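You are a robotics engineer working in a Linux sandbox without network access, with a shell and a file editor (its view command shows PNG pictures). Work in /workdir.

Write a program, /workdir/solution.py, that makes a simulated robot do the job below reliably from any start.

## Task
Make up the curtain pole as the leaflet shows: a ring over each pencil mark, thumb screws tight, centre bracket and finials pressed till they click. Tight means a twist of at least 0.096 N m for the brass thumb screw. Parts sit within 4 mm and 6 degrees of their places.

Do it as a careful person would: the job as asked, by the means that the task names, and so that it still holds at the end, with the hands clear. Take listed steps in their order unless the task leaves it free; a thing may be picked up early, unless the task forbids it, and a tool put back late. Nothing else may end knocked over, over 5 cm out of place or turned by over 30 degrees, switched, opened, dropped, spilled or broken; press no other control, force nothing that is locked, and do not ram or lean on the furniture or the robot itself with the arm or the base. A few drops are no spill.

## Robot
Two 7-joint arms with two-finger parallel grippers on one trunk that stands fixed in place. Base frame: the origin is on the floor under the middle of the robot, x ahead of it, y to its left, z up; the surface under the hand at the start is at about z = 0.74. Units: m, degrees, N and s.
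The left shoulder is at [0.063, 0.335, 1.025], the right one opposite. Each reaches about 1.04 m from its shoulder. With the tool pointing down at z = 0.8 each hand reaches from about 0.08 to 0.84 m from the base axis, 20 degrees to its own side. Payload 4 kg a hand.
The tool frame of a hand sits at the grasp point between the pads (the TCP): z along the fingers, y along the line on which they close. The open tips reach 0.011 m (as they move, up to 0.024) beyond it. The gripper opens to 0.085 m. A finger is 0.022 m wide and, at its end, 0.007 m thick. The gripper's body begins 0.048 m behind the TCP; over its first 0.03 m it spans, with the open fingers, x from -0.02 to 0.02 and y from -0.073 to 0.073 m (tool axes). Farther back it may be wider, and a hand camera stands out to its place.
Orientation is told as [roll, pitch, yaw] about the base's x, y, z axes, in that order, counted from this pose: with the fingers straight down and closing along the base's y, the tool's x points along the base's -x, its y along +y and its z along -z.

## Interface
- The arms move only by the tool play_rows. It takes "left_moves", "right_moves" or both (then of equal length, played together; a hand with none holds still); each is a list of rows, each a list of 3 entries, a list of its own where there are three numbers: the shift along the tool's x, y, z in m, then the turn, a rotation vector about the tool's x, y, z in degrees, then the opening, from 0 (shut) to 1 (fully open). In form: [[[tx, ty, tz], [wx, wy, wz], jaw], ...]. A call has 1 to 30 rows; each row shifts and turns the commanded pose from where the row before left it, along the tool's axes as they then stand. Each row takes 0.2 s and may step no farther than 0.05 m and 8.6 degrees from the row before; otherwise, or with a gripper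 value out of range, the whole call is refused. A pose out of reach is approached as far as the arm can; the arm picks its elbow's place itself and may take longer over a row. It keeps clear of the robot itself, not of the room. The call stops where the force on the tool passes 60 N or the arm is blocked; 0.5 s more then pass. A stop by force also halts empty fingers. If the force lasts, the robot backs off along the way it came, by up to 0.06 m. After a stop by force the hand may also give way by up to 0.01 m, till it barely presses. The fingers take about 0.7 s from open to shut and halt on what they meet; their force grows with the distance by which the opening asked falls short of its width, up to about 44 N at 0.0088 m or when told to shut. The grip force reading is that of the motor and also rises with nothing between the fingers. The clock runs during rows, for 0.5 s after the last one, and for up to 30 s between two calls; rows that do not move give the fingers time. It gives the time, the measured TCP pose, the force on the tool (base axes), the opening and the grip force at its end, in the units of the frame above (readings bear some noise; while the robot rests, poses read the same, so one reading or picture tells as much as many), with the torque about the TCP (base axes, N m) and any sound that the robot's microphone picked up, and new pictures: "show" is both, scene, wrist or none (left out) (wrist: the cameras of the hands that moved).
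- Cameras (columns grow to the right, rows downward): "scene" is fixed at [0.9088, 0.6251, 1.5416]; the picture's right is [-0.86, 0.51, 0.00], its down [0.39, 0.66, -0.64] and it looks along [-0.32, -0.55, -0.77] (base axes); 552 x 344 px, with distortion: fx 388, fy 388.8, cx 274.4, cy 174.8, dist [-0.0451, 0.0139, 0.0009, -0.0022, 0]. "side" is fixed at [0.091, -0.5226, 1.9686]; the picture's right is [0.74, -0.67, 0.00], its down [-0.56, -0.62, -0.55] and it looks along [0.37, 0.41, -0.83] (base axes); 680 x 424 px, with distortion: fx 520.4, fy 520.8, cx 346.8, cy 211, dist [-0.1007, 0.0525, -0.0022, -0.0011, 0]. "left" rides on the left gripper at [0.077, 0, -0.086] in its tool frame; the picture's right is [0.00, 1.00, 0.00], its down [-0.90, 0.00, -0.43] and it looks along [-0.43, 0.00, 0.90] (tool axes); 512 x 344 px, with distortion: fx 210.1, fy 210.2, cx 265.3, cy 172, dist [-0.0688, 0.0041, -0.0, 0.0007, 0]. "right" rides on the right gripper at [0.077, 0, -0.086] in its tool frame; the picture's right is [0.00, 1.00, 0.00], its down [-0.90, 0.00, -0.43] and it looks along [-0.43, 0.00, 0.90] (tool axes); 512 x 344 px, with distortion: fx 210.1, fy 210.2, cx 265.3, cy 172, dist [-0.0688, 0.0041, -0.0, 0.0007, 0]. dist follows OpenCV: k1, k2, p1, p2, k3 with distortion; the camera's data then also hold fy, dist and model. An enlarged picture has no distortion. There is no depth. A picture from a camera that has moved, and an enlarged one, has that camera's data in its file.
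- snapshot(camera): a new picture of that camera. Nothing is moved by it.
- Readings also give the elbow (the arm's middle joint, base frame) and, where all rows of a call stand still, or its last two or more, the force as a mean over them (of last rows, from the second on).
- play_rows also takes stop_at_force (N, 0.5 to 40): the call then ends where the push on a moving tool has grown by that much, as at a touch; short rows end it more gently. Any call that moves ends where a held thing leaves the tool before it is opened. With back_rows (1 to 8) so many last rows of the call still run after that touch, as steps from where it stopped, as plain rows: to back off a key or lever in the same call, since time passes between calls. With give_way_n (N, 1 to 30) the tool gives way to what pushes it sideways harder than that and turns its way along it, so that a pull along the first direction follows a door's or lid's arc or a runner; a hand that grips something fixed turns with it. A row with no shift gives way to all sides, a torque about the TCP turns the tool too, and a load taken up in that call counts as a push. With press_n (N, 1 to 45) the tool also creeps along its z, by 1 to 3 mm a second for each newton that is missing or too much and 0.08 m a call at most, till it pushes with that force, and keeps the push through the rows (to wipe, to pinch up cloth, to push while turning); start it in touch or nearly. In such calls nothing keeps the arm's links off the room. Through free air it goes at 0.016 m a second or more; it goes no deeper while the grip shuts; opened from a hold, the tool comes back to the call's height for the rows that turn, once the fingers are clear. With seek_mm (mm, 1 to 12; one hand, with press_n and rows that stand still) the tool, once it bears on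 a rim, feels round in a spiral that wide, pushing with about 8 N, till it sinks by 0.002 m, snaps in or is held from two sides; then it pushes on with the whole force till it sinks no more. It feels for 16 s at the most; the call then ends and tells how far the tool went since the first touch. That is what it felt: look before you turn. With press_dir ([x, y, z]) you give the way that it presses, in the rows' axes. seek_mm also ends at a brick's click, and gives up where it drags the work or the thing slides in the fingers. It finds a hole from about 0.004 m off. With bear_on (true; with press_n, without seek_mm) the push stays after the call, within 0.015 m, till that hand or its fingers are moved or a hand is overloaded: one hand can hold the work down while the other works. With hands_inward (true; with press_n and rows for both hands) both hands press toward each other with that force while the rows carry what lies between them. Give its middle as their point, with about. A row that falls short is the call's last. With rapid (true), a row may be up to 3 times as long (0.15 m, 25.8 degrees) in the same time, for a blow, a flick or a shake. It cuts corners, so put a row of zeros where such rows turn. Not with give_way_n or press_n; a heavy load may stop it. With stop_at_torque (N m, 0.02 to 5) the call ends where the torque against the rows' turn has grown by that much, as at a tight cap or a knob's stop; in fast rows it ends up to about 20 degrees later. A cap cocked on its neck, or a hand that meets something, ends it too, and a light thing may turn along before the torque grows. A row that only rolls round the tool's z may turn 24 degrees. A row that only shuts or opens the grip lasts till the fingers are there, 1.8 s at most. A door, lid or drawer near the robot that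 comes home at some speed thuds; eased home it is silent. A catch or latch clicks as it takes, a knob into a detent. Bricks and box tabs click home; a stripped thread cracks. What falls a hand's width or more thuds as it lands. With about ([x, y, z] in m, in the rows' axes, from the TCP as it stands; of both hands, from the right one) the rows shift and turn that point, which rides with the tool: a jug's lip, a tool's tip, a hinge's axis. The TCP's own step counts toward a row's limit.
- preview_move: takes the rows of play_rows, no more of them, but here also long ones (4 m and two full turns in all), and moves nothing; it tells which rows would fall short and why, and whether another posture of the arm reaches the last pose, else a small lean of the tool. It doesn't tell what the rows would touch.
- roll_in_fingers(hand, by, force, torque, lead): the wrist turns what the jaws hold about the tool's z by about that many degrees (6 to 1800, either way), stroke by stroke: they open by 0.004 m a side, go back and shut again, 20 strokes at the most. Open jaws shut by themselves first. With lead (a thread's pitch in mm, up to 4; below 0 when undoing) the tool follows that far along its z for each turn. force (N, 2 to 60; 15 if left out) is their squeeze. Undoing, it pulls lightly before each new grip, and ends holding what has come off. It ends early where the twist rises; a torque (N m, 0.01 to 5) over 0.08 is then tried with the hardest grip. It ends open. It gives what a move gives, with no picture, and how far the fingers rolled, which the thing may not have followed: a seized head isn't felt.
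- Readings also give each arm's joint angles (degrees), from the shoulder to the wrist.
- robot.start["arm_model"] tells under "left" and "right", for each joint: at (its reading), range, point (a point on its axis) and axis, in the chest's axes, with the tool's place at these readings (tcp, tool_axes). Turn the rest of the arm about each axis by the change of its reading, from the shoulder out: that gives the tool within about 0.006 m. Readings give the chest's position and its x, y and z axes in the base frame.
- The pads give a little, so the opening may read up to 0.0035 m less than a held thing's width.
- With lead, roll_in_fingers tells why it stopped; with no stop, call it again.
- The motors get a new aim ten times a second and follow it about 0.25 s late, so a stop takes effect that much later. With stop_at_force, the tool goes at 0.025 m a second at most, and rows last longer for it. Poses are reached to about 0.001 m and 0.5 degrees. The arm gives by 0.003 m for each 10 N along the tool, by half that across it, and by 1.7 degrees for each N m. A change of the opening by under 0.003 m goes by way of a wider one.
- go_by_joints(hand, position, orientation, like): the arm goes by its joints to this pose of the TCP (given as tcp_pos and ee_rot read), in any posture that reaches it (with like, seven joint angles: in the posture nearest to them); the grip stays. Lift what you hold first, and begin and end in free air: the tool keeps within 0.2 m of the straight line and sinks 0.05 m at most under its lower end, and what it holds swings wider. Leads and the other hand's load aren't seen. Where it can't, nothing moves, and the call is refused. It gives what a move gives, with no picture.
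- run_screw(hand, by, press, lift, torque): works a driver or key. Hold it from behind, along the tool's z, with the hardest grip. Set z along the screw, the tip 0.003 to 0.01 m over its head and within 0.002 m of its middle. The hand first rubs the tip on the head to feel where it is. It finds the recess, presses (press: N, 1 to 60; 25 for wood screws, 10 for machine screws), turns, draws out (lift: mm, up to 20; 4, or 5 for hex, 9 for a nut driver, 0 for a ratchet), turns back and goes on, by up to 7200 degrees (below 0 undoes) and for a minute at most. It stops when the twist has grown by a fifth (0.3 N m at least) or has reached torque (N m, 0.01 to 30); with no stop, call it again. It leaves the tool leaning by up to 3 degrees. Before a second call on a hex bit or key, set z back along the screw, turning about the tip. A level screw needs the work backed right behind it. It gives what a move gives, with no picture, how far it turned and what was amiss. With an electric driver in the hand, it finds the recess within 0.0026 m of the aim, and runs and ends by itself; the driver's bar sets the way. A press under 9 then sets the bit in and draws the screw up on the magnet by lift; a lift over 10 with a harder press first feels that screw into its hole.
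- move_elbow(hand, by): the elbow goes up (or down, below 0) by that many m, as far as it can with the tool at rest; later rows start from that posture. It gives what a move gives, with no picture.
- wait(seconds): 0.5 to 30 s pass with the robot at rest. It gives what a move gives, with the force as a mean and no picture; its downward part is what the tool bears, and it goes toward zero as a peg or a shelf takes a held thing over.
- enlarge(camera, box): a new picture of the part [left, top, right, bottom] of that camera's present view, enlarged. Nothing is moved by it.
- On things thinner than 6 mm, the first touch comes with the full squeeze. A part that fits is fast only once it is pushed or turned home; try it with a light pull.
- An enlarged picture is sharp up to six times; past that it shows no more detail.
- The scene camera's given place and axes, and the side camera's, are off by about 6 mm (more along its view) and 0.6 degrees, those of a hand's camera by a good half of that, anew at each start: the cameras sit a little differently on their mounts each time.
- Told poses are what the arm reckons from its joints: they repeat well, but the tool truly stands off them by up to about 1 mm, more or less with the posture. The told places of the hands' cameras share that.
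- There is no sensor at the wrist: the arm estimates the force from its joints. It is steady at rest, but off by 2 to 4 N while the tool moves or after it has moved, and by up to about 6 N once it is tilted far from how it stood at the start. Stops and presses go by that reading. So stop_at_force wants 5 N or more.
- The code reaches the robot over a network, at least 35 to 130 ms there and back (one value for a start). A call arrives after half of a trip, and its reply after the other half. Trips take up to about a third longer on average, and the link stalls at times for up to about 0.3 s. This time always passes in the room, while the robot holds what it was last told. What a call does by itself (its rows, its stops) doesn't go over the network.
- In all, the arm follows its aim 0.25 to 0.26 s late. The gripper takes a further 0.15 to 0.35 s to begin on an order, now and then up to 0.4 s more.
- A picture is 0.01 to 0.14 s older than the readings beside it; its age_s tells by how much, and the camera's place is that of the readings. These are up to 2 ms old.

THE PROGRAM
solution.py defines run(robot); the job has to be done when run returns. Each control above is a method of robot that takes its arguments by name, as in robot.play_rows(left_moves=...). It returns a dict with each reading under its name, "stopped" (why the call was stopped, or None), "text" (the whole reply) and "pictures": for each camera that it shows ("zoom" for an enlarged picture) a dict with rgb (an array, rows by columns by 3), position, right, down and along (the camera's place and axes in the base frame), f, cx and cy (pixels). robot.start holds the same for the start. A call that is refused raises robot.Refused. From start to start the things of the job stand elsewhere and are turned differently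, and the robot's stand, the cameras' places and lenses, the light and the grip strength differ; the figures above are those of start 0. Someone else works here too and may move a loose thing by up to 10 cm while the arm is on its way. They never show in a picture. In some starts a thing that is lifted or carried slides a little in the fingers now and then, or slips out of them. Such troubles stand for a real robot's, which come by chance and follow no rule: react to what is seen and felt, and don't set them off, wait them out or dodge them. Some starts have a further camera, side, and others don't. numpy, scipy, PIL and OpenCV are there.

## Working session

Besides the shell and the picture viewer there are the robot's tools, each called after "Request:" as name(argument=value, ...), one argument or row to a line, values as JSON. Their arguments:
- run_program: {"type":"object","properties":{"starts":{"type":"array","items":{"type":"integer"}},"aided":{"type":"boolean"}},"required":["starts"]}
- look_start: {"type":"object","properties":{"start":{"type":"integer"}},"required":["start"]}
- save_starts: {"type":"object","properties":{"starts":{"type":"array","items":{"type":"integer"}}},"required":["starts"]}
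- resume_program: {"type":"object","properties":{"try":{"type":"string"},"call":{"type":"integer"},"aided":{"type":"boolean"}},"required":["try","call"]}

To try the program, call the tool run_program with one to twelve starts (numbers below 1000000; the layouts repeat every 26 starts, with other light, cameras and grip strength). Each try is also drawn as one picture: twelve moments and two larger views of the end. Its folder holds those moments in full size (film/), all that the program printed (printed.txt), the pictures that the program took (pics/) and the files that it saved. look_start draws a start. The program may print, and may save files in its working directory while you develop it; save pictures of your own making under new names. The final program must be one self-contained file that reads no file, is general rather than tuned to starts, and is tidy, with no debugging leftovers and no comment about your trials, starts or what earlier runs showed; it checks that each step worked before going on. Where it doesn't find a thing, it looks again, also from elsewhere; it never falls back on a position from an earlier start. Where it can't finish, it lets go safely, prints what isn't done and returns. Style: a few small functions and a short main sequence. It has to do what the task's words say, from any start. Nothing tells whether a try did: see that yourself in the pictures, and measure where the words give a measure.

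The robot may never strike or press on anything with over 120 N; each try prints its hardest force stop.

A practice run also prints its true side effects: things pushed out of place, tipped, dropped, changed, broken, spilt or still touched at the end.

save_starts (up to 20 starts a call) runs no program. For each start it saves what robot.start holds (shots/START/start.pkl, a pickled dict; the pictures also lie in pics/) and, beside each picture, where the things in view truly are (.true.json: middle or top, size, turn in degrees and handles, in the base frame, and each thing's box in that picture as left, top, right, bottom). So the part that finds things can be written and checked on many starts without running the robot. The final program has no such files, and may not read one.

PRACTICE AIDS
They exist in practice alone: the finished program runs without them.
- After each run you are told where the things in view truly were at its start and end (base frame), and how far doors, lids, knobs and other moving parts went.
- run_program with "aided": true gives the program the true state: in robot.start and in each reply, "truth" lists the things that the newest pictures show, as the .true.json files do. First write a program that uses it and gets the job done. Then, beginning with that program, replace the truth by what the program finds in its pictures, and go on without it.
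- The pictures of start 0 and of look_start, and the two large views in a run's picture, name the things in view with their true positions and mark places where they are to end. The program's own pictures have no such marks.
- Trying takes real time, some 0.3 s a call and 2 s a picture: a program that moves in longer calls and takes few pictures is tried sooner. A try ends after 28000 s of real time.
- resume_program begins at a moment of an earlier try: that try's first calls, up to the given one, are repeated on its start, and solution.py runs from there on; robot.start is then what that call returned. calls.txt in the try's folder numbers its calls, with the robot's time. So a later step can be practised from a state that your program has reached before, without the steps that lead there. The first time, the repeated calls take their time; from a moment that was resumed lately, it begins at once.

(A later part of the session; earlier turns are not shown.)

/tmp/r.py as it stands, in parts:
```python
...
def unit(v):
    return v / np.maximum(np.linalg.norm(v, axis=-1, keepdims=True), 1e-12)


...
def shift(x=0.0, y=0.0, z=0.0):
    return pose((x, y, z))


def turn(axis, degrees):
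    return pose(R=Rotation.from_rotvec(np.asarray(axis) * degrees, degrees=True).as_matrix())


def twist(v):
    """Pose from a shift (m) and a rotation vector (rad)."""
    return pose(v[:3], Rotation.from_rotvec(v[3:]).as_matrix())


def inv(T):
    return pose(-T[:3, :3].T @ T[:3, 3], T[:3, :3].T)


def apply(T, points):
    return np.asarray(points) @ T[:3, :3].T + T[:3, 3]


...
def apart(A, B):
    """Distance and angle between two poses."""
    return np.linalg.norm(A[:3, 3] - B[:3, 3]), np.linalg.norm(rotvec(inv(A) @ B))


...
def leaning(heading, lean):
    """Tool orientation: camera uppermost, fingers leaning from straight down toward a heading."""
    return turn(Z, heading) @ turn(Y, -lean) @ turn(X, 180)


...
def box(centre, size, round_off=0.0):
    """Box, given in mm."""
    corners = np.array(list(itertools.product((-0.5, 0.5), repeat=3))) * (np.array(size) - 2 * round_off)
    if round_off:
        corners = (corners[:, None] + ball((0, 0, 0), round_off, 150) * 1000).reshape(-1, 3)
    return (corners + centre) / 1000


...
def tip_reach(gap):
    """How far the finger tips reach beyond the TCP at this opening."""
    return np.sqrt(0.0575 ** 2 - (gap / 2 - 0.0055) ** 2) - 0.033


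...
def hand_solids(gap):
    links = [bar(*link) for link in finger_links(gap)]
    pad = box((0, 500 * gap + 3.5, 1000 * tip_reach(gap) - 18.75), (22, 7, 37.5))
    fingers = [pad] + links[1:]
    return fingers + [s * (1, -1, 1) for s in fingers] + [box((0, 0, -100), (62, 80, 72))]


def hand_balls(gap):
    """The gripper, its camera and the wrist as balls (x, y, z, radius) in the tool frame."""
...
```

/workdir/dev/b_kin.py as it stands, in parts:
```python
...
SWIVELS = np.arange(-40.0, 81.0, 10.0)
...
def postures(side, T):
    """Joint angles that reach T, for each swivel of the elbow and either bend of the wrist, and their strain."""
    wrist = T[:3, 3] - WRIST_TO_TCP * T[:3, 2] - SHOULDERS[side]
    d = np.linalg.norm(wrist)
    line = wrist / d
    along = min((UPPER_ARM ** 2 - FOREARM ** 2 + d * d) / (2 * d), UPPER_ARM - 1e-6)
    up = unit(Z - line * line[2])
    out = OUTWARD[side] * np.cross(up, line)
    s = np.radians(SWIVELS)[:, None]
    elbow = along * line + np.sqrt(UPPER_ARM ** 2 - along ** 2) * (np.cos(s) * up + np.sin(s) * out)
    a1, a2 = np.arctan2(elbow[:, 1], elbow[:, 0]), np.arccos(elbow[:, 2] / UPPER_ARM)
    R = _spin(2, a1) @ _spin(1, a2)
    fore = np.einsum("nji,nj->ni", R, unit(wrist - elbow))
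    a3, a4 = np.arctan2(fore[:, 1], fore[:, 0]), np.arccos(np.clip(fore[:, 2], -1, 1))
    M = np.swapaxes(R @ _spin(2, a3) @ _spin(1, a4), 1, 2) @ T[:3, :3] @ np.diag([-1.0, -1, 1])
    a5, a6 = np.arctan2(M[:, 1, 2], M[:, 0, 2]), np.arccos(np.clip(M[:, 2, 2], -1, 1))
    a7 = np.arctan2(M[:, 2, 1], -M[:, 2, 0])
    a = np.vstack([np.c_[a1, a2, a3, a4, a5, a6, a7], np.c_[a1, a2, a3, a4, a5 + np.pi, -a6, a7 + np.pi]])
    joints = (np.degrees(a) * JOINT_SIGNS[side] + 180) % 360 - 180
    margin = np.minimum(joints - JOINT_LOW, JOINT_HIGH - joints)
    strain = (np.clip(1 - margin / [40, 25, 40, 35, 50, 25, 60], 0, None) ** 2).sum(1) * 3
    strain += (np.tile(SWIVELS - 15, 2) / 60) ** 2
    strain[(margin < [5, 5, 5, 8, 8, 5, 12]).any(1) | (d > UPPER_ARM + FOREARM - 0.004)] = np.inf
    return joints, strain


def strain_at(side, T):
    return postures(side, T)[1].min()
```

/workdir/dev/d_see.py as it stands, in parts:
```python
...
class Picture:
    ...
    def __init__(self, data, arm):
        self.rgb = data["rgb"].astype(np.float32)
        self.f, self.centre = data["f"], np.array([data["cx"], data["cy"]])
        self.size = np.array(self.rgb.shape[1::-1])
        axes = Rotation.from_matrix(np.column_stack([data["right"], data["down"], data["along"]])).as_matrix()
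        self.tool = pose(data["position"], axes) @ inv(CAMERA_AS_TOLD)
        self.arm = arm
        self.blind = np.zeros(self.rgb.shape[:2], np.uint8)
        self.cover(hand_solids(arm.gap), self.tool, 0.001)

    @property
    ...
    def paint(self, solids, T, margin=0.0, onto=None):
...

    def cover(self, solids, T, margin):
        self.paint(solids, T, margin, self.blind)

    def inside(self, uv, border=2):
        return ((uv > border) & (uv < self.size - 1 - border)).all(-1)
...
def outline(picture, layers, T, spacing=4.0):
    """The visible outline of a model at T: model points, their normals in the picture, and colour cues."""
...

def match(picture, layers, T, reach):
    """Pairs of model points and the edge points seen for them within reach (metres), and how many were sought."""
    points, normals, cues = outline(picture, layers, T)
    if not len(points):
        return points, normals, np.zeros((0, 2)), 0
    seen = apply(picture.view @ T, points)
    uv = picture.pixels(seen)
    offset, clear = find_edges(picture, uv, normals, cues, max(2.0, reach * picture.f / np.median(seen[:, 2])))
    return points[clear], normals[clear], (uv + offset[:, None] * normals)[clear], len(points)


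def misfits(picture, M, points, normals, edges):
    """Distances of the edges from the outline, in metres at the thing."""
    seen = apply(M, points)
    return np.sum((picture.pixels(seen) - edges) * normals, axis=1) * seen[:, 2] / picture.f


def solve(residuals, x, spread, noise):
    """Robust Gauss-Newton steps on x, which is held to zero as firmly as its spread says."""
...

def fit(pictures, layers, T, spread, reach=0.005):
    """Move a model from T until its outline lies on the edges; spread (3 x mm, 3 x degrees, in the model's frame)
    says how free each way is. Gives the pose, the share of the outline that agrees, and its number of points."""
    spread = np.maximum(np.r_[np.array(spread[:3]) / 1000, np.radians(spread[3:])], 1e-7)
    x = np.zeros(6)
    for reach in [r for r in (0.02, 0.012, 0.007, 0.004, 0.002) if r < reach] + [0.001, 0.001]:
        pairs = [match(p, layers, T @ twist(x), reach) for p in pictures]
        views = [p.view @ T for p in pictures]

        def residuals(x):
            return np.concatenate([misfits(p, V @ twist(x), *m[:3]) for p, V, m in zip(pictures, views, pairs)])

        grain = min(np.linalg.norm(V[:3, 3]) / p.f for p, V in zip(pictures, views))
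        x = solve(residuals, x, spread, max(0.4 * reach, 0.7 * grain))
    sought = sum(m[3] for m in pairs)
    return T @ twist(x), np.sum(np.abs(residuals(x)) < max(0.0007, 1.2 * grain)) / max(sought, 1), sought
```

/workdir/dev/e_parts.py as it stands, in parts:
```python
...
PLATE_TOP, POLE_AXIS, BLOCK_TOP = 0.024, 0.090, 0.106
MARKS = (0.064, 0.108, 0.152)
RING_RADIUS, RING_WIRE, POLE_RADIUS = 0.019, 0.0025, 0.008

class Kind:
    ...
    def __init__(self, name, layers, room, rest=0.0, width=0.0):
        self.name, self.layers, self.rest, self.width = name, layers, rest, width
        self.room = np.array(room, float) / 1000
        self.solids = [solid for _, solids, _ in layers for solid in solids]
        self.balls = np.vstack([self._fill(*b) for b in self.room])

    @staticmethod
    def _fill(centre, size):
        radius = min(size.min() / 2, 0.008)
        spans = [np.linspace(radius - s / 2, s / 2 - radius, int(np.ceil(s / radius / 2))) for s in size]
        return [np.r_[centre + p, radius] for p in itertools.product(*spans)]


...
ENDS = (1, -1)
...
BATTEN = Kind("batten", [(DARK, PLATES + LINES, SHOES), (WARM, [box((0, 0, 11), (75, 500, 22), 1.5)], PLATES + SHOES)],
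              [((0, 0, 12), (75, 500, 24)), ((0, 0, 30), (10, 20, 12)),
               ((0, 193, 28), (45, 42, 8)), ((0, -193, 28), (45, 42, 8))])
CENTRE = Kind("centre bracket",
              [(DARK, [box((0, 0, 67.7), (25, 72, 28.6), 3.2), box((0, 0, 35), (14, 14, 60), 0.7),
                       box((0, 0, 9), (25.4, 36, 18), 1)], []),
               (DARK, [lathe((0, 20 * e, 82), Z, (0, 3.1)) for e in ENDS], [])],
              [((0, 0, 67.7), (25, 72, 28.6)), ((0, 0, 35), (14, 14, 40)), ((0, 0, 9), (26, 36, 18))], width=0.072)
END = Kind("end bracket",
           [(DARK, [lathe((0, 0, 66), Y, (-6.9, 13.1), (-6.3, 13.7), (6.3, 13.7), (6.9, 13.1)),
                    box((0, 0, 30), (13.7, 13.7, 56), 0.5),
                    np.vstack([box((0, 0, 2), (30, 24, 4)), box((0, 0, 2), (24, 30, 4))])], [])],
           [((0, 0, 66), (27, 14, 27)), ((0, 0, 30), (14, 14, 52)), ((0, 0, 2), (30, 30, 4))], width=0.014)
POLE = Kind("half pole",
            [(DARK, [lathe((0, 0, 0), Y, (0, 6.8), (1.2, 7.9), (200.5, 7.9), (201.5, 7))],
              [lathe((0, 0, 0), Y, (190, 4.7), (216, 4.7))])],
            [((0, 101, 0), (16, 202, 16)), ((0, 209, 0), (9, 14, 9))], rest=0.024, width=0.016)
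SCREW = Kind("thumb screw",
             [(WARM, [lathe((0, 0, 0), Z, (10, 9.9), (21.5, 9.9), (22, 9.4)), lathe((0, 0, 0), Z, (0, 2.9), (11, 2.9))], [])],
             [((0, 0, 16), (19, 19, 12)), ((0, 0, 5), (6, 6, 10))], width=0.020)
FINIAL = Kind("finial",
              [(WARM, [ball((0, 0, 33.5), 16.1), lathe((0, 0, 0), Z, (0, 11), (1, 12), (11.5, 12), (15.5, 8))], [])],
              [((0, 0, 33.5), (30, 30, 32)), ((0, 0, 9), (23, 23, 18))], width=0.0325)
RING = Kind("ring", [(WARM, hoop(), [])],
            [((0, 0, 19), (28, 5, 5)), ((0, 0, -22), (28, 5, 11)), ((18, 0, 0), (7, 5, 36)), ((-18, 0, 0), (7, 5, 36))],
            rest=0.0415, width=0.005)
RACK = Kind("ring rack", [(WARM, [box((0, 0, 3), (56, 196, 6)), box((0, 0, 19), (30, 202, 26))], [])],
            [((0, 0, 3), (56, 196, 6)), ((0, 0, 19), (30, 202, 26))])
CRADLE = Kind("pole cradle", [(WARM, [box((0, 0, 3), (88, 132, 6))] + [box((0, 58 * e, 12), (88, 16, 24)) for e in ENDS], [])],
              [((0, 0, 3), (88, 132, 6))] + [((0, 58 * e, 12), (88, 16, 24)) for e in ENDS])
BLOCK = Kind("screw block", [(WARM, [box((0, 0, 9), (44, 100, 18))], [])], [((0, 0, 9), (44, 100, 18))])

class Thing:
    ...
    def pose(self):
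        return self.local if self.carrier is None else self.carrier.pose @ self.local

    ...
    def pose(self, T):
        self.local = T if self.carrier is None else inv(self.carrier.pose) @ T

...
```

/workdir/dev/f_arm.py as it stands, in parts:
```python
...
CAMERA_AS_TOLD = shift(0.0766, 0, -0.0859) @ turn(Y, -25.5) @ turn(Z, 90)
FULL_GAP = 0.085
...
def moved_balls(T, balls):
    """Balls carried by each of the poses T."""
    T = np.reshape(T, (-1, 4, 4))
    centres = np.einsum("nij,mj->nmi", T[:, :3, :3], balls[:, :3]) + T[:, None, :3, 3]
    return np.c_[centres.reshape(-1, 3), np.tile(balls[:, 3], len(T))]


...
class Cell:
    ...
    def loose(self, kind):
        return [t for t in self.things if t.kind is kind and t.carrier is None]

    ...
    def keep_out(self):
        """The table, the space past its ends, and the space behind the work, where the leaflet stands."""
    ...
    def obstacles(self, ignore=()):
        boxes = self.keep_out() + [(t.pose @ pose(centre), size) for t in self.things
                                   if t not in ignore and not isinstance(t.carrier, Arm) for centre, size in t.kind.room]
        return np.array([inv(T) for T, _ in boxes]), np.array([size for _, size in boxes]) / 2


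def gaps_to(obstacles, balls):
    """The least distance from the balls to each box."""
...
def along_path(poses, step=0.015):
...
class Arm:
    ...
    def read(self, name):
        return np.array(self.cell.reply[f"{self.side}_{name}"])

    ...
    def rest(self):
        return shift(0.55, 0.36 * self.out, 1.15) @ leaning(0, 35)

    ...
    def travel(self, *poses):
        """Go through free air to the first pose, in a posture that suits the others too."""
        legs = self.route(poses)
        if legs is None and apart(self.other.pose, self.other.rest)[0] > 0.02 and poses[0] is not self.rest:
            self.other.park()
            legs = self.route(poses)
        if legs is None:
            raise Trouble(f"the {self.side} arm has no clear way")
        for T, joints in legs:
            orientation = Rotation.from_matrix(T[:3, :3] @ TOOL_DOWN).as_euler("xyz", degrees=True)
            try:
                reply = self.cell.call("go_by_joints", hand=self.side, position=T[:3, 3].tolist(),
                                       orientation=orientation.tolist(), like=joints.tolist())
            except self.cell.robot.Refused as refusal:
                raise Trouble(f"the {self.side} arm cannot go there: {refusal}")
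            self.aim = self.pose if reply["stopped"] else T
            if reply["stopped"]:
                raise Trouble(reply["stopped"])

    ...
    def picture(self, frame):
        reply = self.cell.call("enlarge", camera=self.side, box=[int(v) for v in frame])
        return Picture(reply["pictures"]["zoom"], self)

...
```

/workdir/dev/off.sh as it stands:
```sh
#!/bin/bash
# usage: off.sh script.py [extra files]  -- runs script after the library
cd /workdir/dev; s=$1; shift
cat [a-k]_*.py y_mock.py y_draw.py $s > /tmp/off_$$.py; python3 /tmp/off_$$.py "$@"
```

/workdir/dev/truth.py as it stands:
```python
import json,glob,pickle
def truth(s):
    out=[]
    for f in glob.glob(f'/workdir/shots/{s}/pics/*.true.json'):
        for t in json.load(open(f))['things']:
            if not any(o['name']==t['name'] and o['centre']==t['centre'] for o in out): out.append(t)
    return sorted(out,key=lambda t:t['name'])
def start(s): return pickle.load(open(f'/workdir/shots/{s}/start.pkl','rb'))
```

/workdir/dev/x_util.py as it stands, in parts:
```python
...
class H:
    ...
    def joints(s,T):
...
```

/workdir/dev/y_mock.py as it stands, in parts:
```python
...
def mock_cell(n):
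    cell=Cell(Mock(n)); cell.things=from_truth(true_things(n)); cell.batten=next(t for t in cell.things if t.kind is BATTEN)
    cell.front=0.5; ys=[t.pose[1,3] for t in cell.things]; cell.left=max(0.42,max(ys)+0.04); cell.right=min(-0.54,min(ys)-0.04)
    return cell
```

View /workdir/pics/m.png

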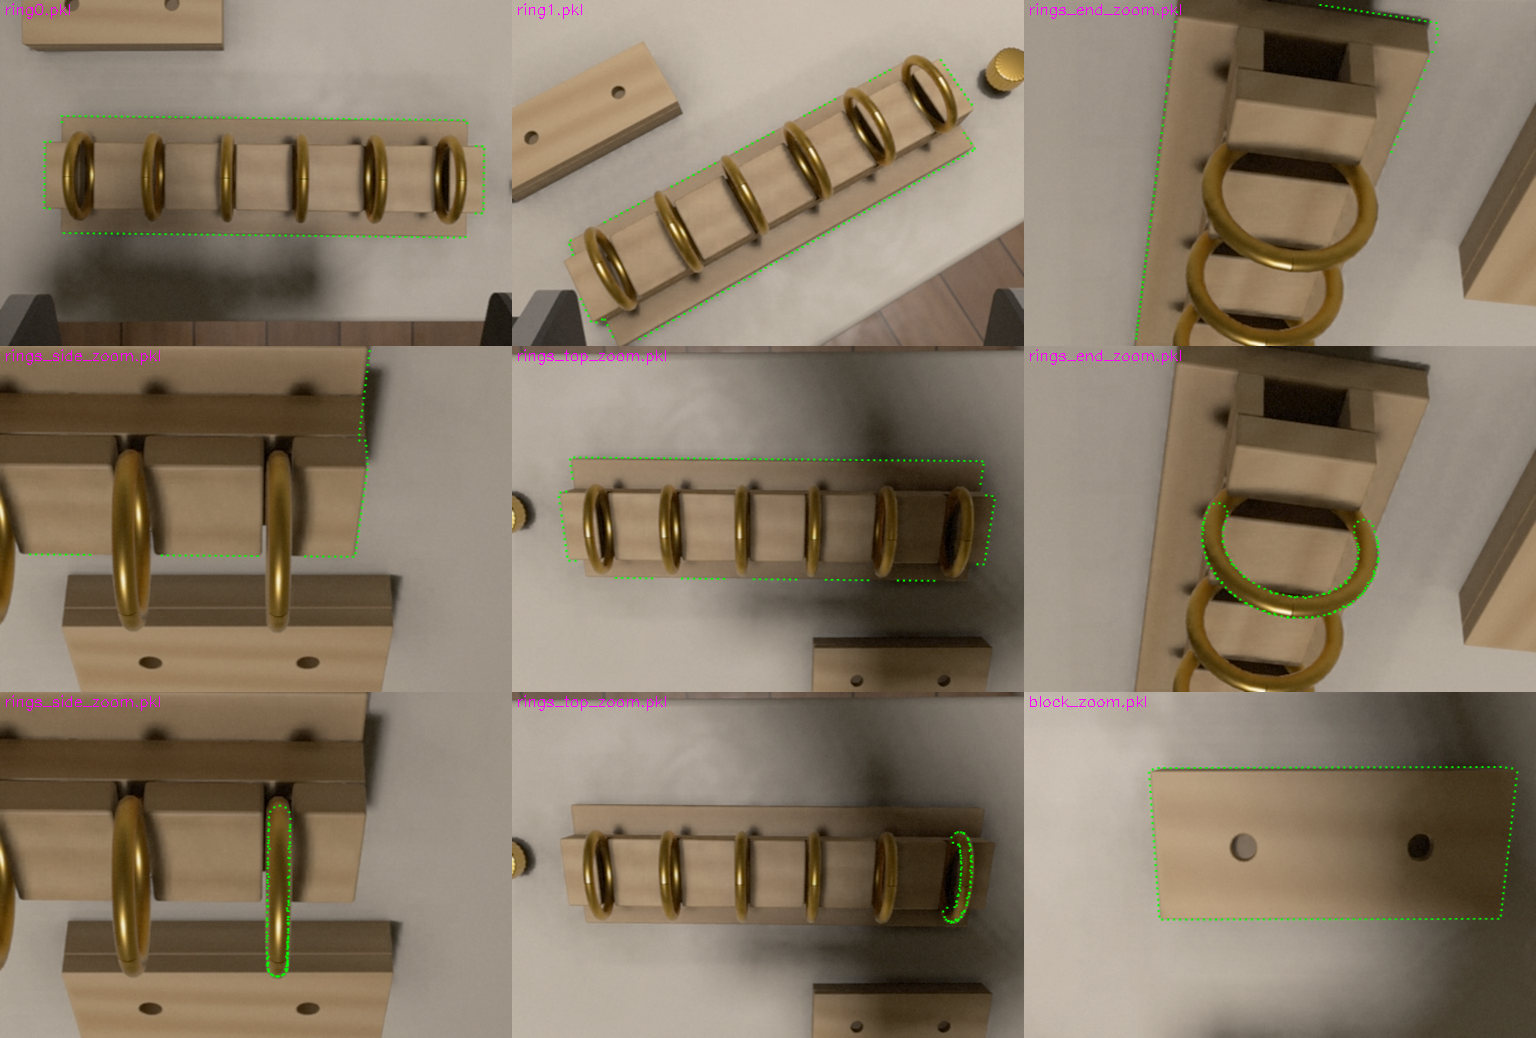

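```bash
cd /workdir/dev; python3 - <<'E'
import re
s=open('d_see.py').read()
s=s.replace('''        self.blind = np.zeros(self.rgb.shape[:2], np.uint8)
        self.cover(hand_solids(arm.gap), self.tool, 0.001)
''','''        self.blind = np.zeros(self.rgb.shape[:2], np.uint8)
        self.paint(hand_solids(arm.gap), self.tool, 0.001, self.blind)
''')
s=s.replace('''    def cover(self, solids, T, margin):
        self.paint(solids, T, margin, self.blind)

''','''    def hidden(self, points, screens):
        """Which points (base frame) lie behind one of these boxes."""
        frames, halves = screens
        eye = inv(self.view)[:3, 3]
        rays = (points - eye - 0.001 * unit(points - eye)) @ np.swapaxes(frames[:, :3, :3], 1, 2) + 1e-12
        start = (frames[:, :3, :3] @ eye + frames[:, :3, 3])[:, None]
        enter, leave = np.sort([(s * halves[:, None] - start) / rays for s in (-1, 1)], axis=0)
        return (np.maximum(enter.max(2), 0) < np.minimum(leave.min(2), 1)).any(0)

''')
s=s.replace('''def match(picture, layers, T, reach):
    """Pairs of model points and the edge points seen for them within reach (metres), and how many were sought."""
    points, normals, cues = outline(picture, layers, T)
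    if not len(points):''','''def match(picture, layers, T, reach, screens):
    """Pairs of model points and the edge points seen for them within reach (metres), and how many were sought."""
    points, normals, cues = outline(picture, layers, T)
    shown = ~picture.hidden(apply(T, points), screens)
    points, normals, cues = points[shown], normals[shown], cues[shown]
    if not len(points):''')
i=s.index('def fit(')
s=s[:i]+'''def narrowing(reach):
    return [r for r in (0.02, 0.012, 0.007, 0.004, 0.002) if r <= reach] + [0.001, 0.001]


def in_si(spread):
    return np.maximum(np.r_[np.array(spread[:3]) / 1000, np.radians(spread[3:])], 1e-7)


def fit(pictures, thing, spread, reach, T=None):
    """Move a thing's model from T until its outline lies on the edges; spread (3 x mm, 3 x degrees, in its frame)
    says how free each way is. Gives the pose, the share of the outline that agrees, and its number of points."""
    T = thing.pose if T is None else T
    screens = boxes_of([t for t in pictures[0].arm.cell.things if t is not thing])
    views = [p.view @ T for p in pictures]
    grain = min(np.linalg.norm(apply(V, thing.kind.middle)) / p.f for p, V in zip(pictures, views))
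    x = np.zeros(6)

    def residuals(x):
        return np.concatenate([misfits(p, V @ twist(x), *m[:3]) for p, V, m in zip(pictures, views, pairs)])

    for reach in narrowing(reach):
        pairs = [match(p, thing.kind.layers, T @ twist(x), reach, screens) for p in pictures]
        x = solve(residuals, x, in_si(spread), max(0.4 * reach, 0.7 * grain))
    sought = sum(m[3] for m in pairs)
    return T @ twist(x), np.sum(np.abs(residuals(x)) < max(0.0007, 1.2 * grain)) / max(sought, 1), sought


def calibrate(cell, pictures):
    """Fit the batten and the mounts of both hand cameras together."""
    batten, arms = cell.batten, list(cell.arms.values())
    start, screens = batten.pose, boxes_of([t for t in cell.things if t is not batten])
    spread = np.r_[in_si((10, 10, 0.5, 0.05, 0.05, 3)), np.tile(in_si((3, 3, 4, 0.4, 0.4, 0.4)), 2)]
    x = np.zeros(18)

    def residuals(x):
        batten.pose = start @ twist(x[:6])
        for arm, change in zip(arms, x[6:].reshape(2, 6)):
            arm.camera = CAMERA_AS_TOLD @ twist(change)
        return np.concatenate([misfits(p, p.view @ batten.pose, *m[:3]) for p, m in zip(pictures, pairs)] + [[]])

    pairs = []
    for reach in [0.012] + narrowing(0.012):
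        residuals(x)
        pairs = [match(p, BATTEN.layers, batten.pose, reach, screens) for p in pictures]
        x = solve(residuals, x, spread, max(0.4 * reach, 0.0005))
    return np.sum(np.abs(residuals(x)) < 0.001) / max(sum(m[3] for m in pairs), 1)
'''
open('d_see.py','w').write(s)

s=open('e_parts.py').read()
s=s.replace("RING_RADIUS, RING_WIRE, POLE_RADIUS = 0.019, 0.0025, 0.008","RING_RADIUS, RING_WIRE, POLE_RADIUS = 0.0187, 0.0024, 0.008")
s=s.replace("rest=0.0415","rest=0.041")
s=s.replace('''[box((0, 0, 3), (56, 196, 6)), box((0, 0, 19), (30, 202, 26))], [])],
            [((0, 0, 3), (56, 196, 6)), ((0, 0, 19), (30, 202, 26))])''','''[box((0, 0, 3), (60.5, 211, 6)), box((0, 0, 19), (32, 210, 26))], [])],
            [((0, 0, 3), (60, 210, 6)), ((0, 0, 19), (32, 210, 26))])''')
s=s.replace("(44, 100, 18)","(40, 100, 18)")
s=s.replace('''        self.balls = np.vstack([self._fill(*b) for b in self.room])
''','''        self.balls = np.vstack([self._fill(*b) for b in self.room])
        self.corners = np.vstack([box(*b) for b in room])
        self.middle = (self.corners.min(0) + self.corners.max(0)) / 2
''')
s=s.rstrip()+'''


def boxes_of(things, more=()):
    """The room these things take: for each box, the pose that takes base coordinates to its own, and its half size."""
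    boxes = [(t.pose @ pose(centre), size) for t in things for centre, size in t.kind.room] + list(more)
    return np.reshape([inv(T) for T, _ in boxes], (-1, 4, 4)), np.reshape([size for _, size in boxes], (-1, 3)) / 2


'''
open('e_parts.py','w').write(s)

s=open('f_arm.py').read()
s=s.replace('''        boxes = self.keep_out() + [(t.pose @ pose(centre), size) for t in self.things
                                   if t not in ignore and not isinstance(t.carrier, Arm) for centre, size in t.kind.room]
        return np.array([inv(T) for T, _ in boxes]), np.array([size for _, size in boxes]) / 2
''','''        return boxes_of([t for t in self.things if t not in ignore and not isinstance(t.carrier, Arm)], self.keep_out())
''')
s=s.replace("return shift(0.55, 0.36 * self.out, 1.15) @ leaning(0, 35)","return shift(0.6, 0.38 * self.out, 1.04) @ leaning(0, 22)")
s=s.replace("poses[0] is not self.rest:","apart(poses[0], self.rest)[0] > 0:")
open('f_arm.py','w').write(s)
s=open('b_kin.py').read()
s=s.replace('''    strain += (np.tile(SWIVELS - 15, 2) / 60) ** 2
''','''    strain += (np.tile(SWIVELS - 15, 2) / 60) ** 2 + (np.clip(np.abs(joints[:, 2]) - 50, 0, None) / 60) ** 2
''')
open('b_kin.py','w').write(s)
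E
cat > h_hold.py <<'E'
# ---------------------------------------------------------------- taking hold of parts

def grip(point, heading, lean, width, beyond, aside=0.0):
    """Tool pose in a part's frame: the tips reach `beyond` the point, which lies `aside` of the pads' middle."""
    return pose(point) @ leaning(heading, lean) @ shift(-aside, 0, beyond - tip_reach(width))


def turns(axis, step):
    return [turn(axis, a) for a in range(0, 360, step)]


CENTRE.grips = [grip((0, 0, 0.068), 0, lean, 0.072, 0.016) for lean in (5, 20, 32, 42, 52, 62)]
POLE.grips = [grip((0, 0.085, 0), -90, lean, 0.016, 0.012) for lean in (30, 42)]
SCREW.grips = [grip((0, 0, 0.0115), 0, lean, 0.02, 0.0, -0.011) for lean in (35, 45, 55)]
RING.grips = [grip((0, 0, 0), 0, lean, 0.005, -0.0145) for lean in (45, 55, 65)]
END.grips = ([grip((0, 0, 0.031), 0, lean, 0.014, 0.012) for lean in (55, 62, 70)]
             + [grip((0, 0, 0.06), 0, lean, 0.014, 0.012) for lean in (5, 25, 40)])
FINIAL.grips = [grip((0, 0, 0.0335), 0, lean, 0.0325, 0.013) for lean in (-45, -35, -25, 5, 30, 50)]
CENTRE.turns = END.turns = RING.turns = turns(Z, 180)
SCREW.turns = FINIAL.turns = turns(Z, 15)
POLE.turns = turns(Y, 10)
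ON_TABLE = (10, 10, 0.2, 0.1, 0.1, 10)


def spare(kind):
    """The opening with which the fingers come and go."""
    return min(kind.width + (0.012 if kind is RING else 0.016), FULL_GAP)


def coming(T):
    """Tool poses for taking hold at T and lifting."""
    return [T @ shift(z=-0.07), T, shift(z=0.06) @ T]


def bringing(path, hold):
    """Tool poses for taking a part along a path from above, and leaving it there."""
    tools = [T @ hold for T in path]
    return [shift(z=0.05) @ tools[0]] + tools + [tools[-1] @ shift(z=-0.06)]


def easiest(arm, kind, tools_for, obstacles):
    """The least cost, and the turn that gives it, among the turns of a part that leave it looking the same."""
    routes = [tools_for(S) for S in kind.turns]
    rough = np.array([strain_at(arm.side, tools[-2]) if tools[0][2, 2] < -0.15 else np.inf for tools in routes])
    best = (np.inf, None)
    for k in np.argsort(rough):
        if rough[k] >= best[0]:
            break
        best = min(best, (arm.cost(routes[k], spare(kind), obstacles), kind.turns[k]), key=lambda b: b[0])
    return best


def ways_to_bring(thing, path, arms):
    """(cost, arm, grip, turn) for each grip with which one of the arms can take the thing along the path."""
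    obstacles = arms[0].cell.obstacles([thing])
    found = [(arm, hold, easiest(arm, thing.kind, lambda S: bringing(path, S @ hold), obstacles))
             for arm in arms for hold in thing.kind.grips]
    return [(cost, arm, hold, S) for arm, hold, (cost, S) in found if np.isfinite(cost)]


def best_plan(thing, T, ways):
    """The cheapest way that also suits taking the thing from T: cost, arm, grip, turn there and turn at the goal."""
    best = (np.inf,)
    for cost, arm, hold, at_goal in sorted(ways, key=lambda w: w[0]):
        if cost < best[0]:
            more, here = easiest(arm, thing.kind, lambda S: coming(T @ S @ hold), arm.cell.obstacles([thing]))
            best = min(best, (cost + more, arm, hold, here, at_goal), key=lambda b: b[0])
    return best
E
cat > i_steps.py <<'E'
# ---------------------------------------------------------------- where the parts go (batten frame; end is 1 or -1)

POLE_START, POLE_END = 0.002, 0.204


def facing(end):
    return turn(Z, 90 - 90 * end)


def centre_path():
    return [shift(z=PLATE_TOP + 0.022), shift(z=PLATE_TOP)]


def pole_path(end):
    return [facing(end) @ shift(0, y, POLE_AXIS) for y in (0.044, POLE_START)]


def screw_path(end):
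    return [shift(0, 0.02 * end, z) for z in (BLOCK_TOP + 0.008, POLE_AXIS + POLE_RADIUS)]


def ring_path(end, mark):
    hanging = POLE_AXIS + POLE_RADIUS + RING_WIRE - RING_RADIUS
    return [shift(0, y * end, z) for y, z in ((0.245, POLE_AXIS), (mark, POLE_AXIS), (mark, hanging + 0.001))]


def bracket_path(end):
    return [shift(0, y * end, PLATE_TOP + z) for y, z in ((0.234, 0.004), (0.234, 0), (0.194, 0))]


def finial_path(end):
    return [facing(end) @ shift(0, y, POLE_AXIS) @ turn(X, -90) for y in (POLE_END + 0.024, POLE_END)]
E
cat > /tmp/t4.py <<'E'
import sys
def lean_of(h): return round(np.degrees(np.arctan2(h[2,0],-h[2,2])))
for n in range(26):
    c=mock_cell(n); B=c.batten.pose; L,R=c.arms['left'],c.arms['right']; out=[]; t0=time.time()
    def go(kind,path,arms,tag):
        P=[B@T for T in path]; best=None
        for t in c.loose(kind):
            ways=ways_to_bring(t,P,arms); b=best_plan(t,t.pose,ways)
            if best is None or b[0]<best[0][0]: best=(b,t,ways)
        b,t,ways=best
        w=min([w[0] for w in ways],default=np.inf)
        out.append(f"{tag}:{b[0]:.0f}/{w:.0f}"+(f"{b[1].side[0]}{lean_of(b[2])}" if len(b)>1 else ''))
        t.carrier=c.batten; t.local=path[-1]
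    go(CENTRE,centre_path(),[L,R],'C')
    for e,a in ((1,L),(-1,R)): go(POLE,pole_path(e),[a],'P')
    for e in (1,-1): go(SCREW,screw_path(e),[L,R],'S')
    for e,a in ((-1,R),(1,L)):
        for m in MARKS: go(RING,ring_path(e,m),[L,R],'R')
    for e,a in ((1,L),(-1,R)): go(END,bracket_path(e),[L,R],'E')
    for e,a in ((1,L),(-1,R)): go(FINIAL,finial_path(e),[L,R],'F')
    print(n,' '.join(out),round(time.time()-t0))
E
./off.sh /tmp/t4.py
```

```text
0 C:0/0r42 P:4/0l30 P:4/0r30 S:0/0l35 S:0/0r45 R:inf/inf R:inf/inf R:inf/inf R:inf/inf R:inf/inf R:inf/inf E:inf/inf E:inf/inf F:inf/inf F:0/0r30 5
1 C:0/0r20 P:4/0l30 P:4/0r30 S:0/0r35 S:0/0r45 R:inf/inf R:inf/inf R:inf/inf R:inf/inf R:inf/inf R:inf/inf E:inf/inf E:inf/inf F:0/0l30 F:0/0r50 4
2 C:0/0r32 P:4/0l30 P:4/0r30 S:0/0l45 S:1/1l45 R:inf/inf R:inf/inf R:inf/inf R:inf/inf R:inf/inf R:inf/inf E:inf/inf E:inf/inf F:0/0l50 F:0/0r-45 4
3 C:0/0r32 P:4/0l30 P:4/0r30 S:0/0r55 S:1/0r55 R:inf/inf R:inf/inf R:inf/inf R:inf/inf R:inf/inf R:inf/inf E:inf/inf E:inf/inf F:0/0l-35 F:0/0r-35 3
4 C:0/0l20 P:4/0l30 P:4/0r30 S:0/0l45 S:1/0l35 R:inf/inf R:inf/inf R:inf/inf R:inf/inf R:inf/inf R:inf/inf E:inf/inf E:inf/inf F:0/0l50 F:0/0r30 4
5 C:0/0r20 P:4/0l30 P:4/0r30 S:0/0l45 S:inf/0 R:inf/inf R:inf/inf R:inf/inf R:inf/inf R:inf/inf R:inf/inf E:inf/inf E:inf/inf F:0/0l50 F:0/0r50 5
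6 C:0/0r5 P:4/0l30 P:4/0r30 S:0/0r35 S:0/0l55 R:inf/inf R:inf/inf R:inf/inf R:inf/inf R:inf/inf R:inf/inf E:inf/inf E:inf/inf F:1/0l50 F:0/0r50 4
7 C:0/0r32 P:4/0l30 P:4/0r30 S:0/0l45 S:0/0l45 R:inf/inf R:inf/inf R:inf/inf R:inf/inf R:inf/inf R:inf/inf E:inf/inf E:inf/inf F:0/0l50 F:0/0r30 5
8 C:0/0l32 P:4/0l30 P:4/0r30 S:1/0l45 S:inf/0 R:inf/inf R:inf/inf R:inf/inf R:inf/inf R:inf/inf R:inf/inf E:inf/inf E:inf/inf F:inf/inf F:0/0r-25 4
9 C:0/0r32 P:4/0l30 P:4/0r30 S:0/0r45 S:1/0r55 R:inf/inf R:inf/inf R:inf/inf R:inf/inf R:inf/inf R:inf/inf E:inf/inf E:inf/inf F:0/0l50 F:0/0r30 4
10 C:0/0r32 P:4/0l30 P:5/0r30 S:1/1r55 S:2/1r55 R:inf/inf R:inf/inf R:inf/inf R:inf/inf R:inf/inf R:inf/inf E:inf/inf E:inf/inf F:0/0l-45 F:0/0r50 4
11 C:0/0r20 P:8/0l30 P:4/0r30 S:0/0l35 S:0/0l45 R:inf/inf R:inf/inf R:inf/inf R:inf/inf R:inf/inf R:inf/inf E:inf/inf E:inf/inf F:0/0l50 F:0/0r50 4
12 C:0/0r20 P:4/0l30 P:4/0r30 S:0/0l55 S:0/0l45 R:inf/inf R:inf/inf R:inf/inf R:inf/inf R:inf/inf R:inf/inf E:inf/inf E:inf/inf F:0/0l30 F:1/1r50 4
13 C:2/0r32 P:4/0l30 P:inf/0 S:1/1r55 S:3/1r55 R:inf/inf R:inf/inf R:inf/inf R:inf/inf R:inf/inf R:inf/inf E:inf/inf E:inf/inf F:0/0l-35 F:0/0r50 3
14 C:0/0r20 P:4/0l30 P:5/0r30 S:0/0r45 S:0/0r45 R:inf/inf R:inf/inf R:inf/inf R:inf/inf R:inf/inf R:inf/inf E:inf/inf E:inf/inf F:0/0l-45 F:0/0r-35 4
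15 C:0/0r32 P:4/0l30 P:inf/0 S:1/0r55 S:3/0l45 R:inf/inf R:inf/inf R:inf/inf R:inf/inf R:inf/inf R:inf/inf E:inf/inf E:inf/inf F:0/0l50 F:0/0r-25 3
16 C:0/0r20 P:4/0l30 P:4/0r30 S:0/0r45 S:0/0r45 R:inf/inf R:inf/inf R:inf/inf R:inf/inf R:inf/inf R:inf/inf E:inf/inf E:inf/inf F:0/0l30 F:0/0r-45 3
17 C:0/0r32 P:4/0l30 P:4/0r30 S:0/0l55 S:1/0l35 R:inf/inf R:inf/inf R:inf/inf R:inf/inf R:inf/inf R:inf/inf E:inf/inf E:inf/inf F:0/0l50 F:0/0r50 4
18 C:0/0r20 P:4/0l30 P:4/0r30 S:0/0r55 S:0/0r55 R:inf/inf R:inf/inf R:inf/inf R:inf/inf R:inf/inf R:inf/inf E:inf/inf E:inf/inf F:0/0l50 F:0/0r50 3
19 C:0/0r20 P:4/0l30 P:4/0r30 S:0/0r45 S:1/0r55 R:inf/inf R:inf/inf R:inf/inf R:inf/inf R:inf/inf R:inf/inf E:inf/inf E:inf/inf F:0/0l50 F:0/0r50 3
20 C:1/0r62 P:4/0l30 P:4/0r30 S:0/0r45 S:0/0r55 R:inf/inf R:inf/inf R:inf/inf R:inf/inf R:inf/inf R:inf/inf E:inf/inf E:inf/inf F:inf/inf F:0/0r-45 4
21 C:0/0r32 P:4/0l30 P:4/0r30 S:0/0l45 S:0/0l45 R:inf/inf R:inf/inf R:inf/inf R:inf/inf R:inf/inf R:inf/inf E:inf/inf E:inf/inf F:inf/inf F:0/0r30 3
22 C:0/0r32 P:4/0l30 P:inf/0 S:1/1l45 S:2/1r45 R:inf/inf R:inf/inf R:inf/inf R:inf/inf R:inf/inf R:inf/inf E:inf/inf E:inf/inf F:0/0l-35 F:0/0r-45 3
23 C:0/0r32 P:4/0l30 P:4/0r30 S:1/1r45 S:2/1l45 R:inf/inf R:inf/inf R:inf/inf R:inf/inf R:inf/inf R:inf/inf E:inf/inf E:inf/inf F:0/0l50 F:0/0r-35 3
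24 C:0/0r52 P:4/0l30 P:4/0r30 S:1/0l55 S:1/1l55 R:inf/inf R:inf/inf R:inf/inf R:inf/inf R:inf/inf R:inf/inf E:inf/inf E:inf/inf F:0/0l50 F:0/0r50 3
25 C:0/0l32 P:4/0l30 P:inf/0 S:0/0l55 S:0/0r45 R:inf/inf R:inf/inf R:inf/inf R:inf/inf R:inf/inf R:inf/inf E:inf/inf E:inf/inf F:0/0l50 F:0/0r30 4
```

```bash
cd /workdir/dev; sed -i 's|\[((0, 101, 0), (16, 202, 16)), ((0, 209, 0), (9, 14, 9))\]|[((0, 101, 0), (15, 202, 7)), ((0, 101, 0), (7, 202, 15)), ((0, 209, 0), (8, 14, 8))]|' e_parts.py
cat >> y_mock.py <<'E'
def why(cell,thing,tools,opening):
    ts=[t for t in cell.things if t is not thing]; ob=cell.obstacles([thing])
    names=[t.kind.name for t in ts for _ in t.kind.room]+['table','left','right','rear','rear']
    g=gaps_to(ob,moved_balls(along_path(tools),hand_balls(opening))); o=np.argsort(g)[:3]
    return [(names[k],round(g[k]*1000,1)) for k in o]
E
cat > /tmp/t5.py <<'E'
c=mock_cell(0); B=c.batten.pose; L,R=c.arms['left'],c.arms['right']
def seat(kind,path): t=c.loose(kind)[0]; t.carrier=c.batten; t.local=path[-1]
seat(CENTRE,centre_path())
for e in ENDS: seat(POLE,pole_path(e))
seat(SCREW,screw_path(1))
t=c.loose(SCREW)[0]
for h in SCREW.grips: print('screw',[why(c,t,bringing([B@T@turn(Z,a) for T in screw_path(-1)],h),0.028)[0] for a in (-60,-30,0,30,60)],why(c,t,coming(t.pose@h),0.036))
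seat(SCREW,screw_path(-1))
for m in MARKS:
    t=c.loose(RING)[2]
    for h in RING.grips: print('ring',m,why(c,t,bringing([B@T for T in ring_path(1,m)],h),spare(RING)),why(c,t,coming(t.pose@h),spare(RING)))
    seat(RING,ring_path(1,m))
t=c.loose(END)[1]
for h in END.grips: print('end',why(c,t,bringing([B@T for T in bracket_path(1)],h),spare(END)),why(c,t,coming(t.pose@h),spare(END)))
t=c.loose(POLE) or [None]
c=mock_cell(13); t=c.loose(POLE)[1]; print(t.pose)
for h in POLE.grips:
    for a in (-20,0,20): print('pole',why(c,t,coming(t.pose@turn(Y,a)@h),spare(POLE)),[round(strain_at('right',T),1) for T in coming(t.pose@turn(Y,a)@h)])
E
./off.sh /tmp/t5.py
```

```text
screw [('centre bracket', np.float64(4.6)), ('centre bracket', np.float64(3.9)), ('thumb screw', np.float64(3.8)), ('centre bracket', np.float64(3.9)), ('centre bracket', np.float64(4.6))] [('half pole', np.float64(-1.2)), ('batten', np.float64(1.6)), ('half pole', np.float64(5.0))]
screw [('centre bracket', np.float64(4.6)), ('centre bracket', np.float64(3.8)), ('thumb screw', np.float64(3.5)), ('centre bracket', np.float64(3.8)), ('centre bracket', np.float64(4.6))] [('left', np.float64(-26.9)), ('batten', np.float64(1.0)), ('half pole', np.float64(5.6))]
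screw [('centre bracket', np.float64(4.5)), ('thumb screw', np.float64(2.7)), ('thumb screw', np.float64(3.1)), ('centre bracket', np.float64(3.8)), ('centre bracket', np.float64(4.5))] [('left', np.float64(-71.6)), ('batten', np.float64(0.3)), ('half pole', np.float64(9.6))]
ring 0.064 [('half pole', np.float64(1.4)), ('half pole', np.float64(1.9)), ('centre bracket', np.float64(6.3))] [('ring', np.float64(9.0)), ('ring', np.float64(9.0)), ('ring', np.float64(9.2))]
ring 0.064 [('half pole', np.float64(2.6)), ('half pole', np.float64(3.3)), ('centre bracket', np.float64(8.0))] [('ring rack', np.float64(8.5)), ('ring', np.float64(9.0)), ('ring', np.float64(9.1))]
ring 0.064 [('half pole', np.float64(3.0)), ('half pole', np.float64(5.2)), ('half pole', np.float64(9.1))] [('ring rack', np.float64(5.4)), ('ring', np.float64(9.0)), ('ring', np.float64(9.1))]
ring 0.108 [('half pole', np.float64(1.4)), ('half pole', np.float64(1.9)), ('half pole', np.float64(8.6))] [('ring', np.float64(9.1)), ('ring', np.float64(9.1)), ('ring', np.float64(9.4))]
ring 0.108 [('half pole', np.float64(2.6)), ('half pole', np.float64(3.3)), ('half pole', np.float64(8.8))] [('ring rack', np.float64(8.6)), ('ring', np.float64(9.0)), ('ring', np.float64(9.1))]
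ring 0.108 [('half pole', np.float64(3.0)), ('half pole', np.float64(5.2)), ('half pole', np.float64(9.1))] [('ring rack', np.float64(5.5)), ('ring', np.float64(9.2)), ('ring', np.float64(9.2))]
ring 0.152 [('half pole', np.float64(1.4)), ('half pole', np.float64(1.9)), ('half pole', np.float64(8.6))] [('ring', np.float64(9.0)), ('ring', np.float64(9.0)), ('ring', np.float64(9.2))]
ring 0.152 [('half pole', np.float64(2.6)), ('half pole', np.float64(3.3)), ('half pole', np.float64(8.8))] [('ring rack', np.float64(8.5)), ('ring', np.float64(9.0)), ('ring', np.float64(9.1))]
ring 0.152 [('half pole', np.float64(3.0)), ('half pole', np.float64(5.2)), ('half pole', np.float64(9.1))] [('ring rack', np.float64(5.3)), ('ring', np.float64(9.0)), ('ring', np.float64(9.1))]
end [('half pole', np.float64(-7.3)), ('ring', np.float64(0.1)), ('half pole', np.float64(1.0))] [('finial', np.float64(-3.3)), ('table', np.float64(15.5)), ('finial', np.float64(19.6))]
end [('half pole', np.float64(-7.4)), ('half pole', np.float64(1.0)), ('half pole', np.float64(1.0))] [('finial', np.float64(-8.2)), ('finial', np.float64(14.5)), ('finial', np.float64(15.8))]
end [('half pole', np.float64(-7.4)), ('half pole', np.float64(1.0)), ('half pole', np.float64(1.0))] [('finial', np.float64(-13.7)), ('finial', np.float64(6.9)), ('finial', np.float64(12.0))]
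end [('half pole', np.float64(-7.0)), ('half pole', np.float64(-6.4)), ('half pole', np.float64(-5.7))] [('finial', np.float64(31.7)), ('finial', np.float64(47.8)), ('table', np.float64(47.9))]
end [('half pole', np.float64(-8.2)), ('half pole', np.float64(-6.6)), ('half pole', np.float64(-6.4))] [('finial', np.float64(31.8)), ('table', np.float64(45.2)), ('finial', np.float64(49.7))]
end [('half pole', np.float64(-7.1)), ('half pole', np.float64(-6.6)), ('half pole', np.float64(-6.6))] [('finial', np.float64(24.1)), ('table', np.float64(44.3)), ('finial', np.float64(51.7))]
[[-0.829   0.5592  0.      0.6866]
 [-0.5592 -0.829   0.     -0.0315]
 [ 0.      0.      1.      0.764 ]
 [ 0.      0.      0.      1.    ]]
pole [('pole cradle', np.float64(-2.9)), ('table', np.float64(3.1)), ('pole cradle', np.float64(15.1))] [np.float64(inf), np.float64(inf), np.float64(inf)]
pole [('pole cradle', np.float64(2.9)), ('table', np.float64(8.9)), ('half pole', np.float64(14.9))] [np.float64(inf), np.float64(inf), np.float64(inf)]
pole [('pole cradle', np.float64(-2.9)), ('half pole', np.float64(0.4)), ('table', np.float64(3.1))] [np.float64(0.2), np.float64(0.2), np.float64(0.2)]
pole [('pole cradle', np.float64(-2.7)), ('table', np.float64(2.7)), ('pole cradle', np.float64(14.6))] [np.float64(inf), np.float64(inf), np.float64(inf)]
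pole [('pole cradle', np.float64(2.4)), ('table', np.float64(8.4)), ('half pole', np.float64(11.9))] [np.float64(inf), np.float64(inf), np.float64(inf)]
pole [('half pole', np.float64(-4.9)), ('pole cradle', np.float64(-2.7)), ('half pole', np.float64(-1.3))] [np.float64(inf), np.float64(1.2), np.float64(1.2)]
```

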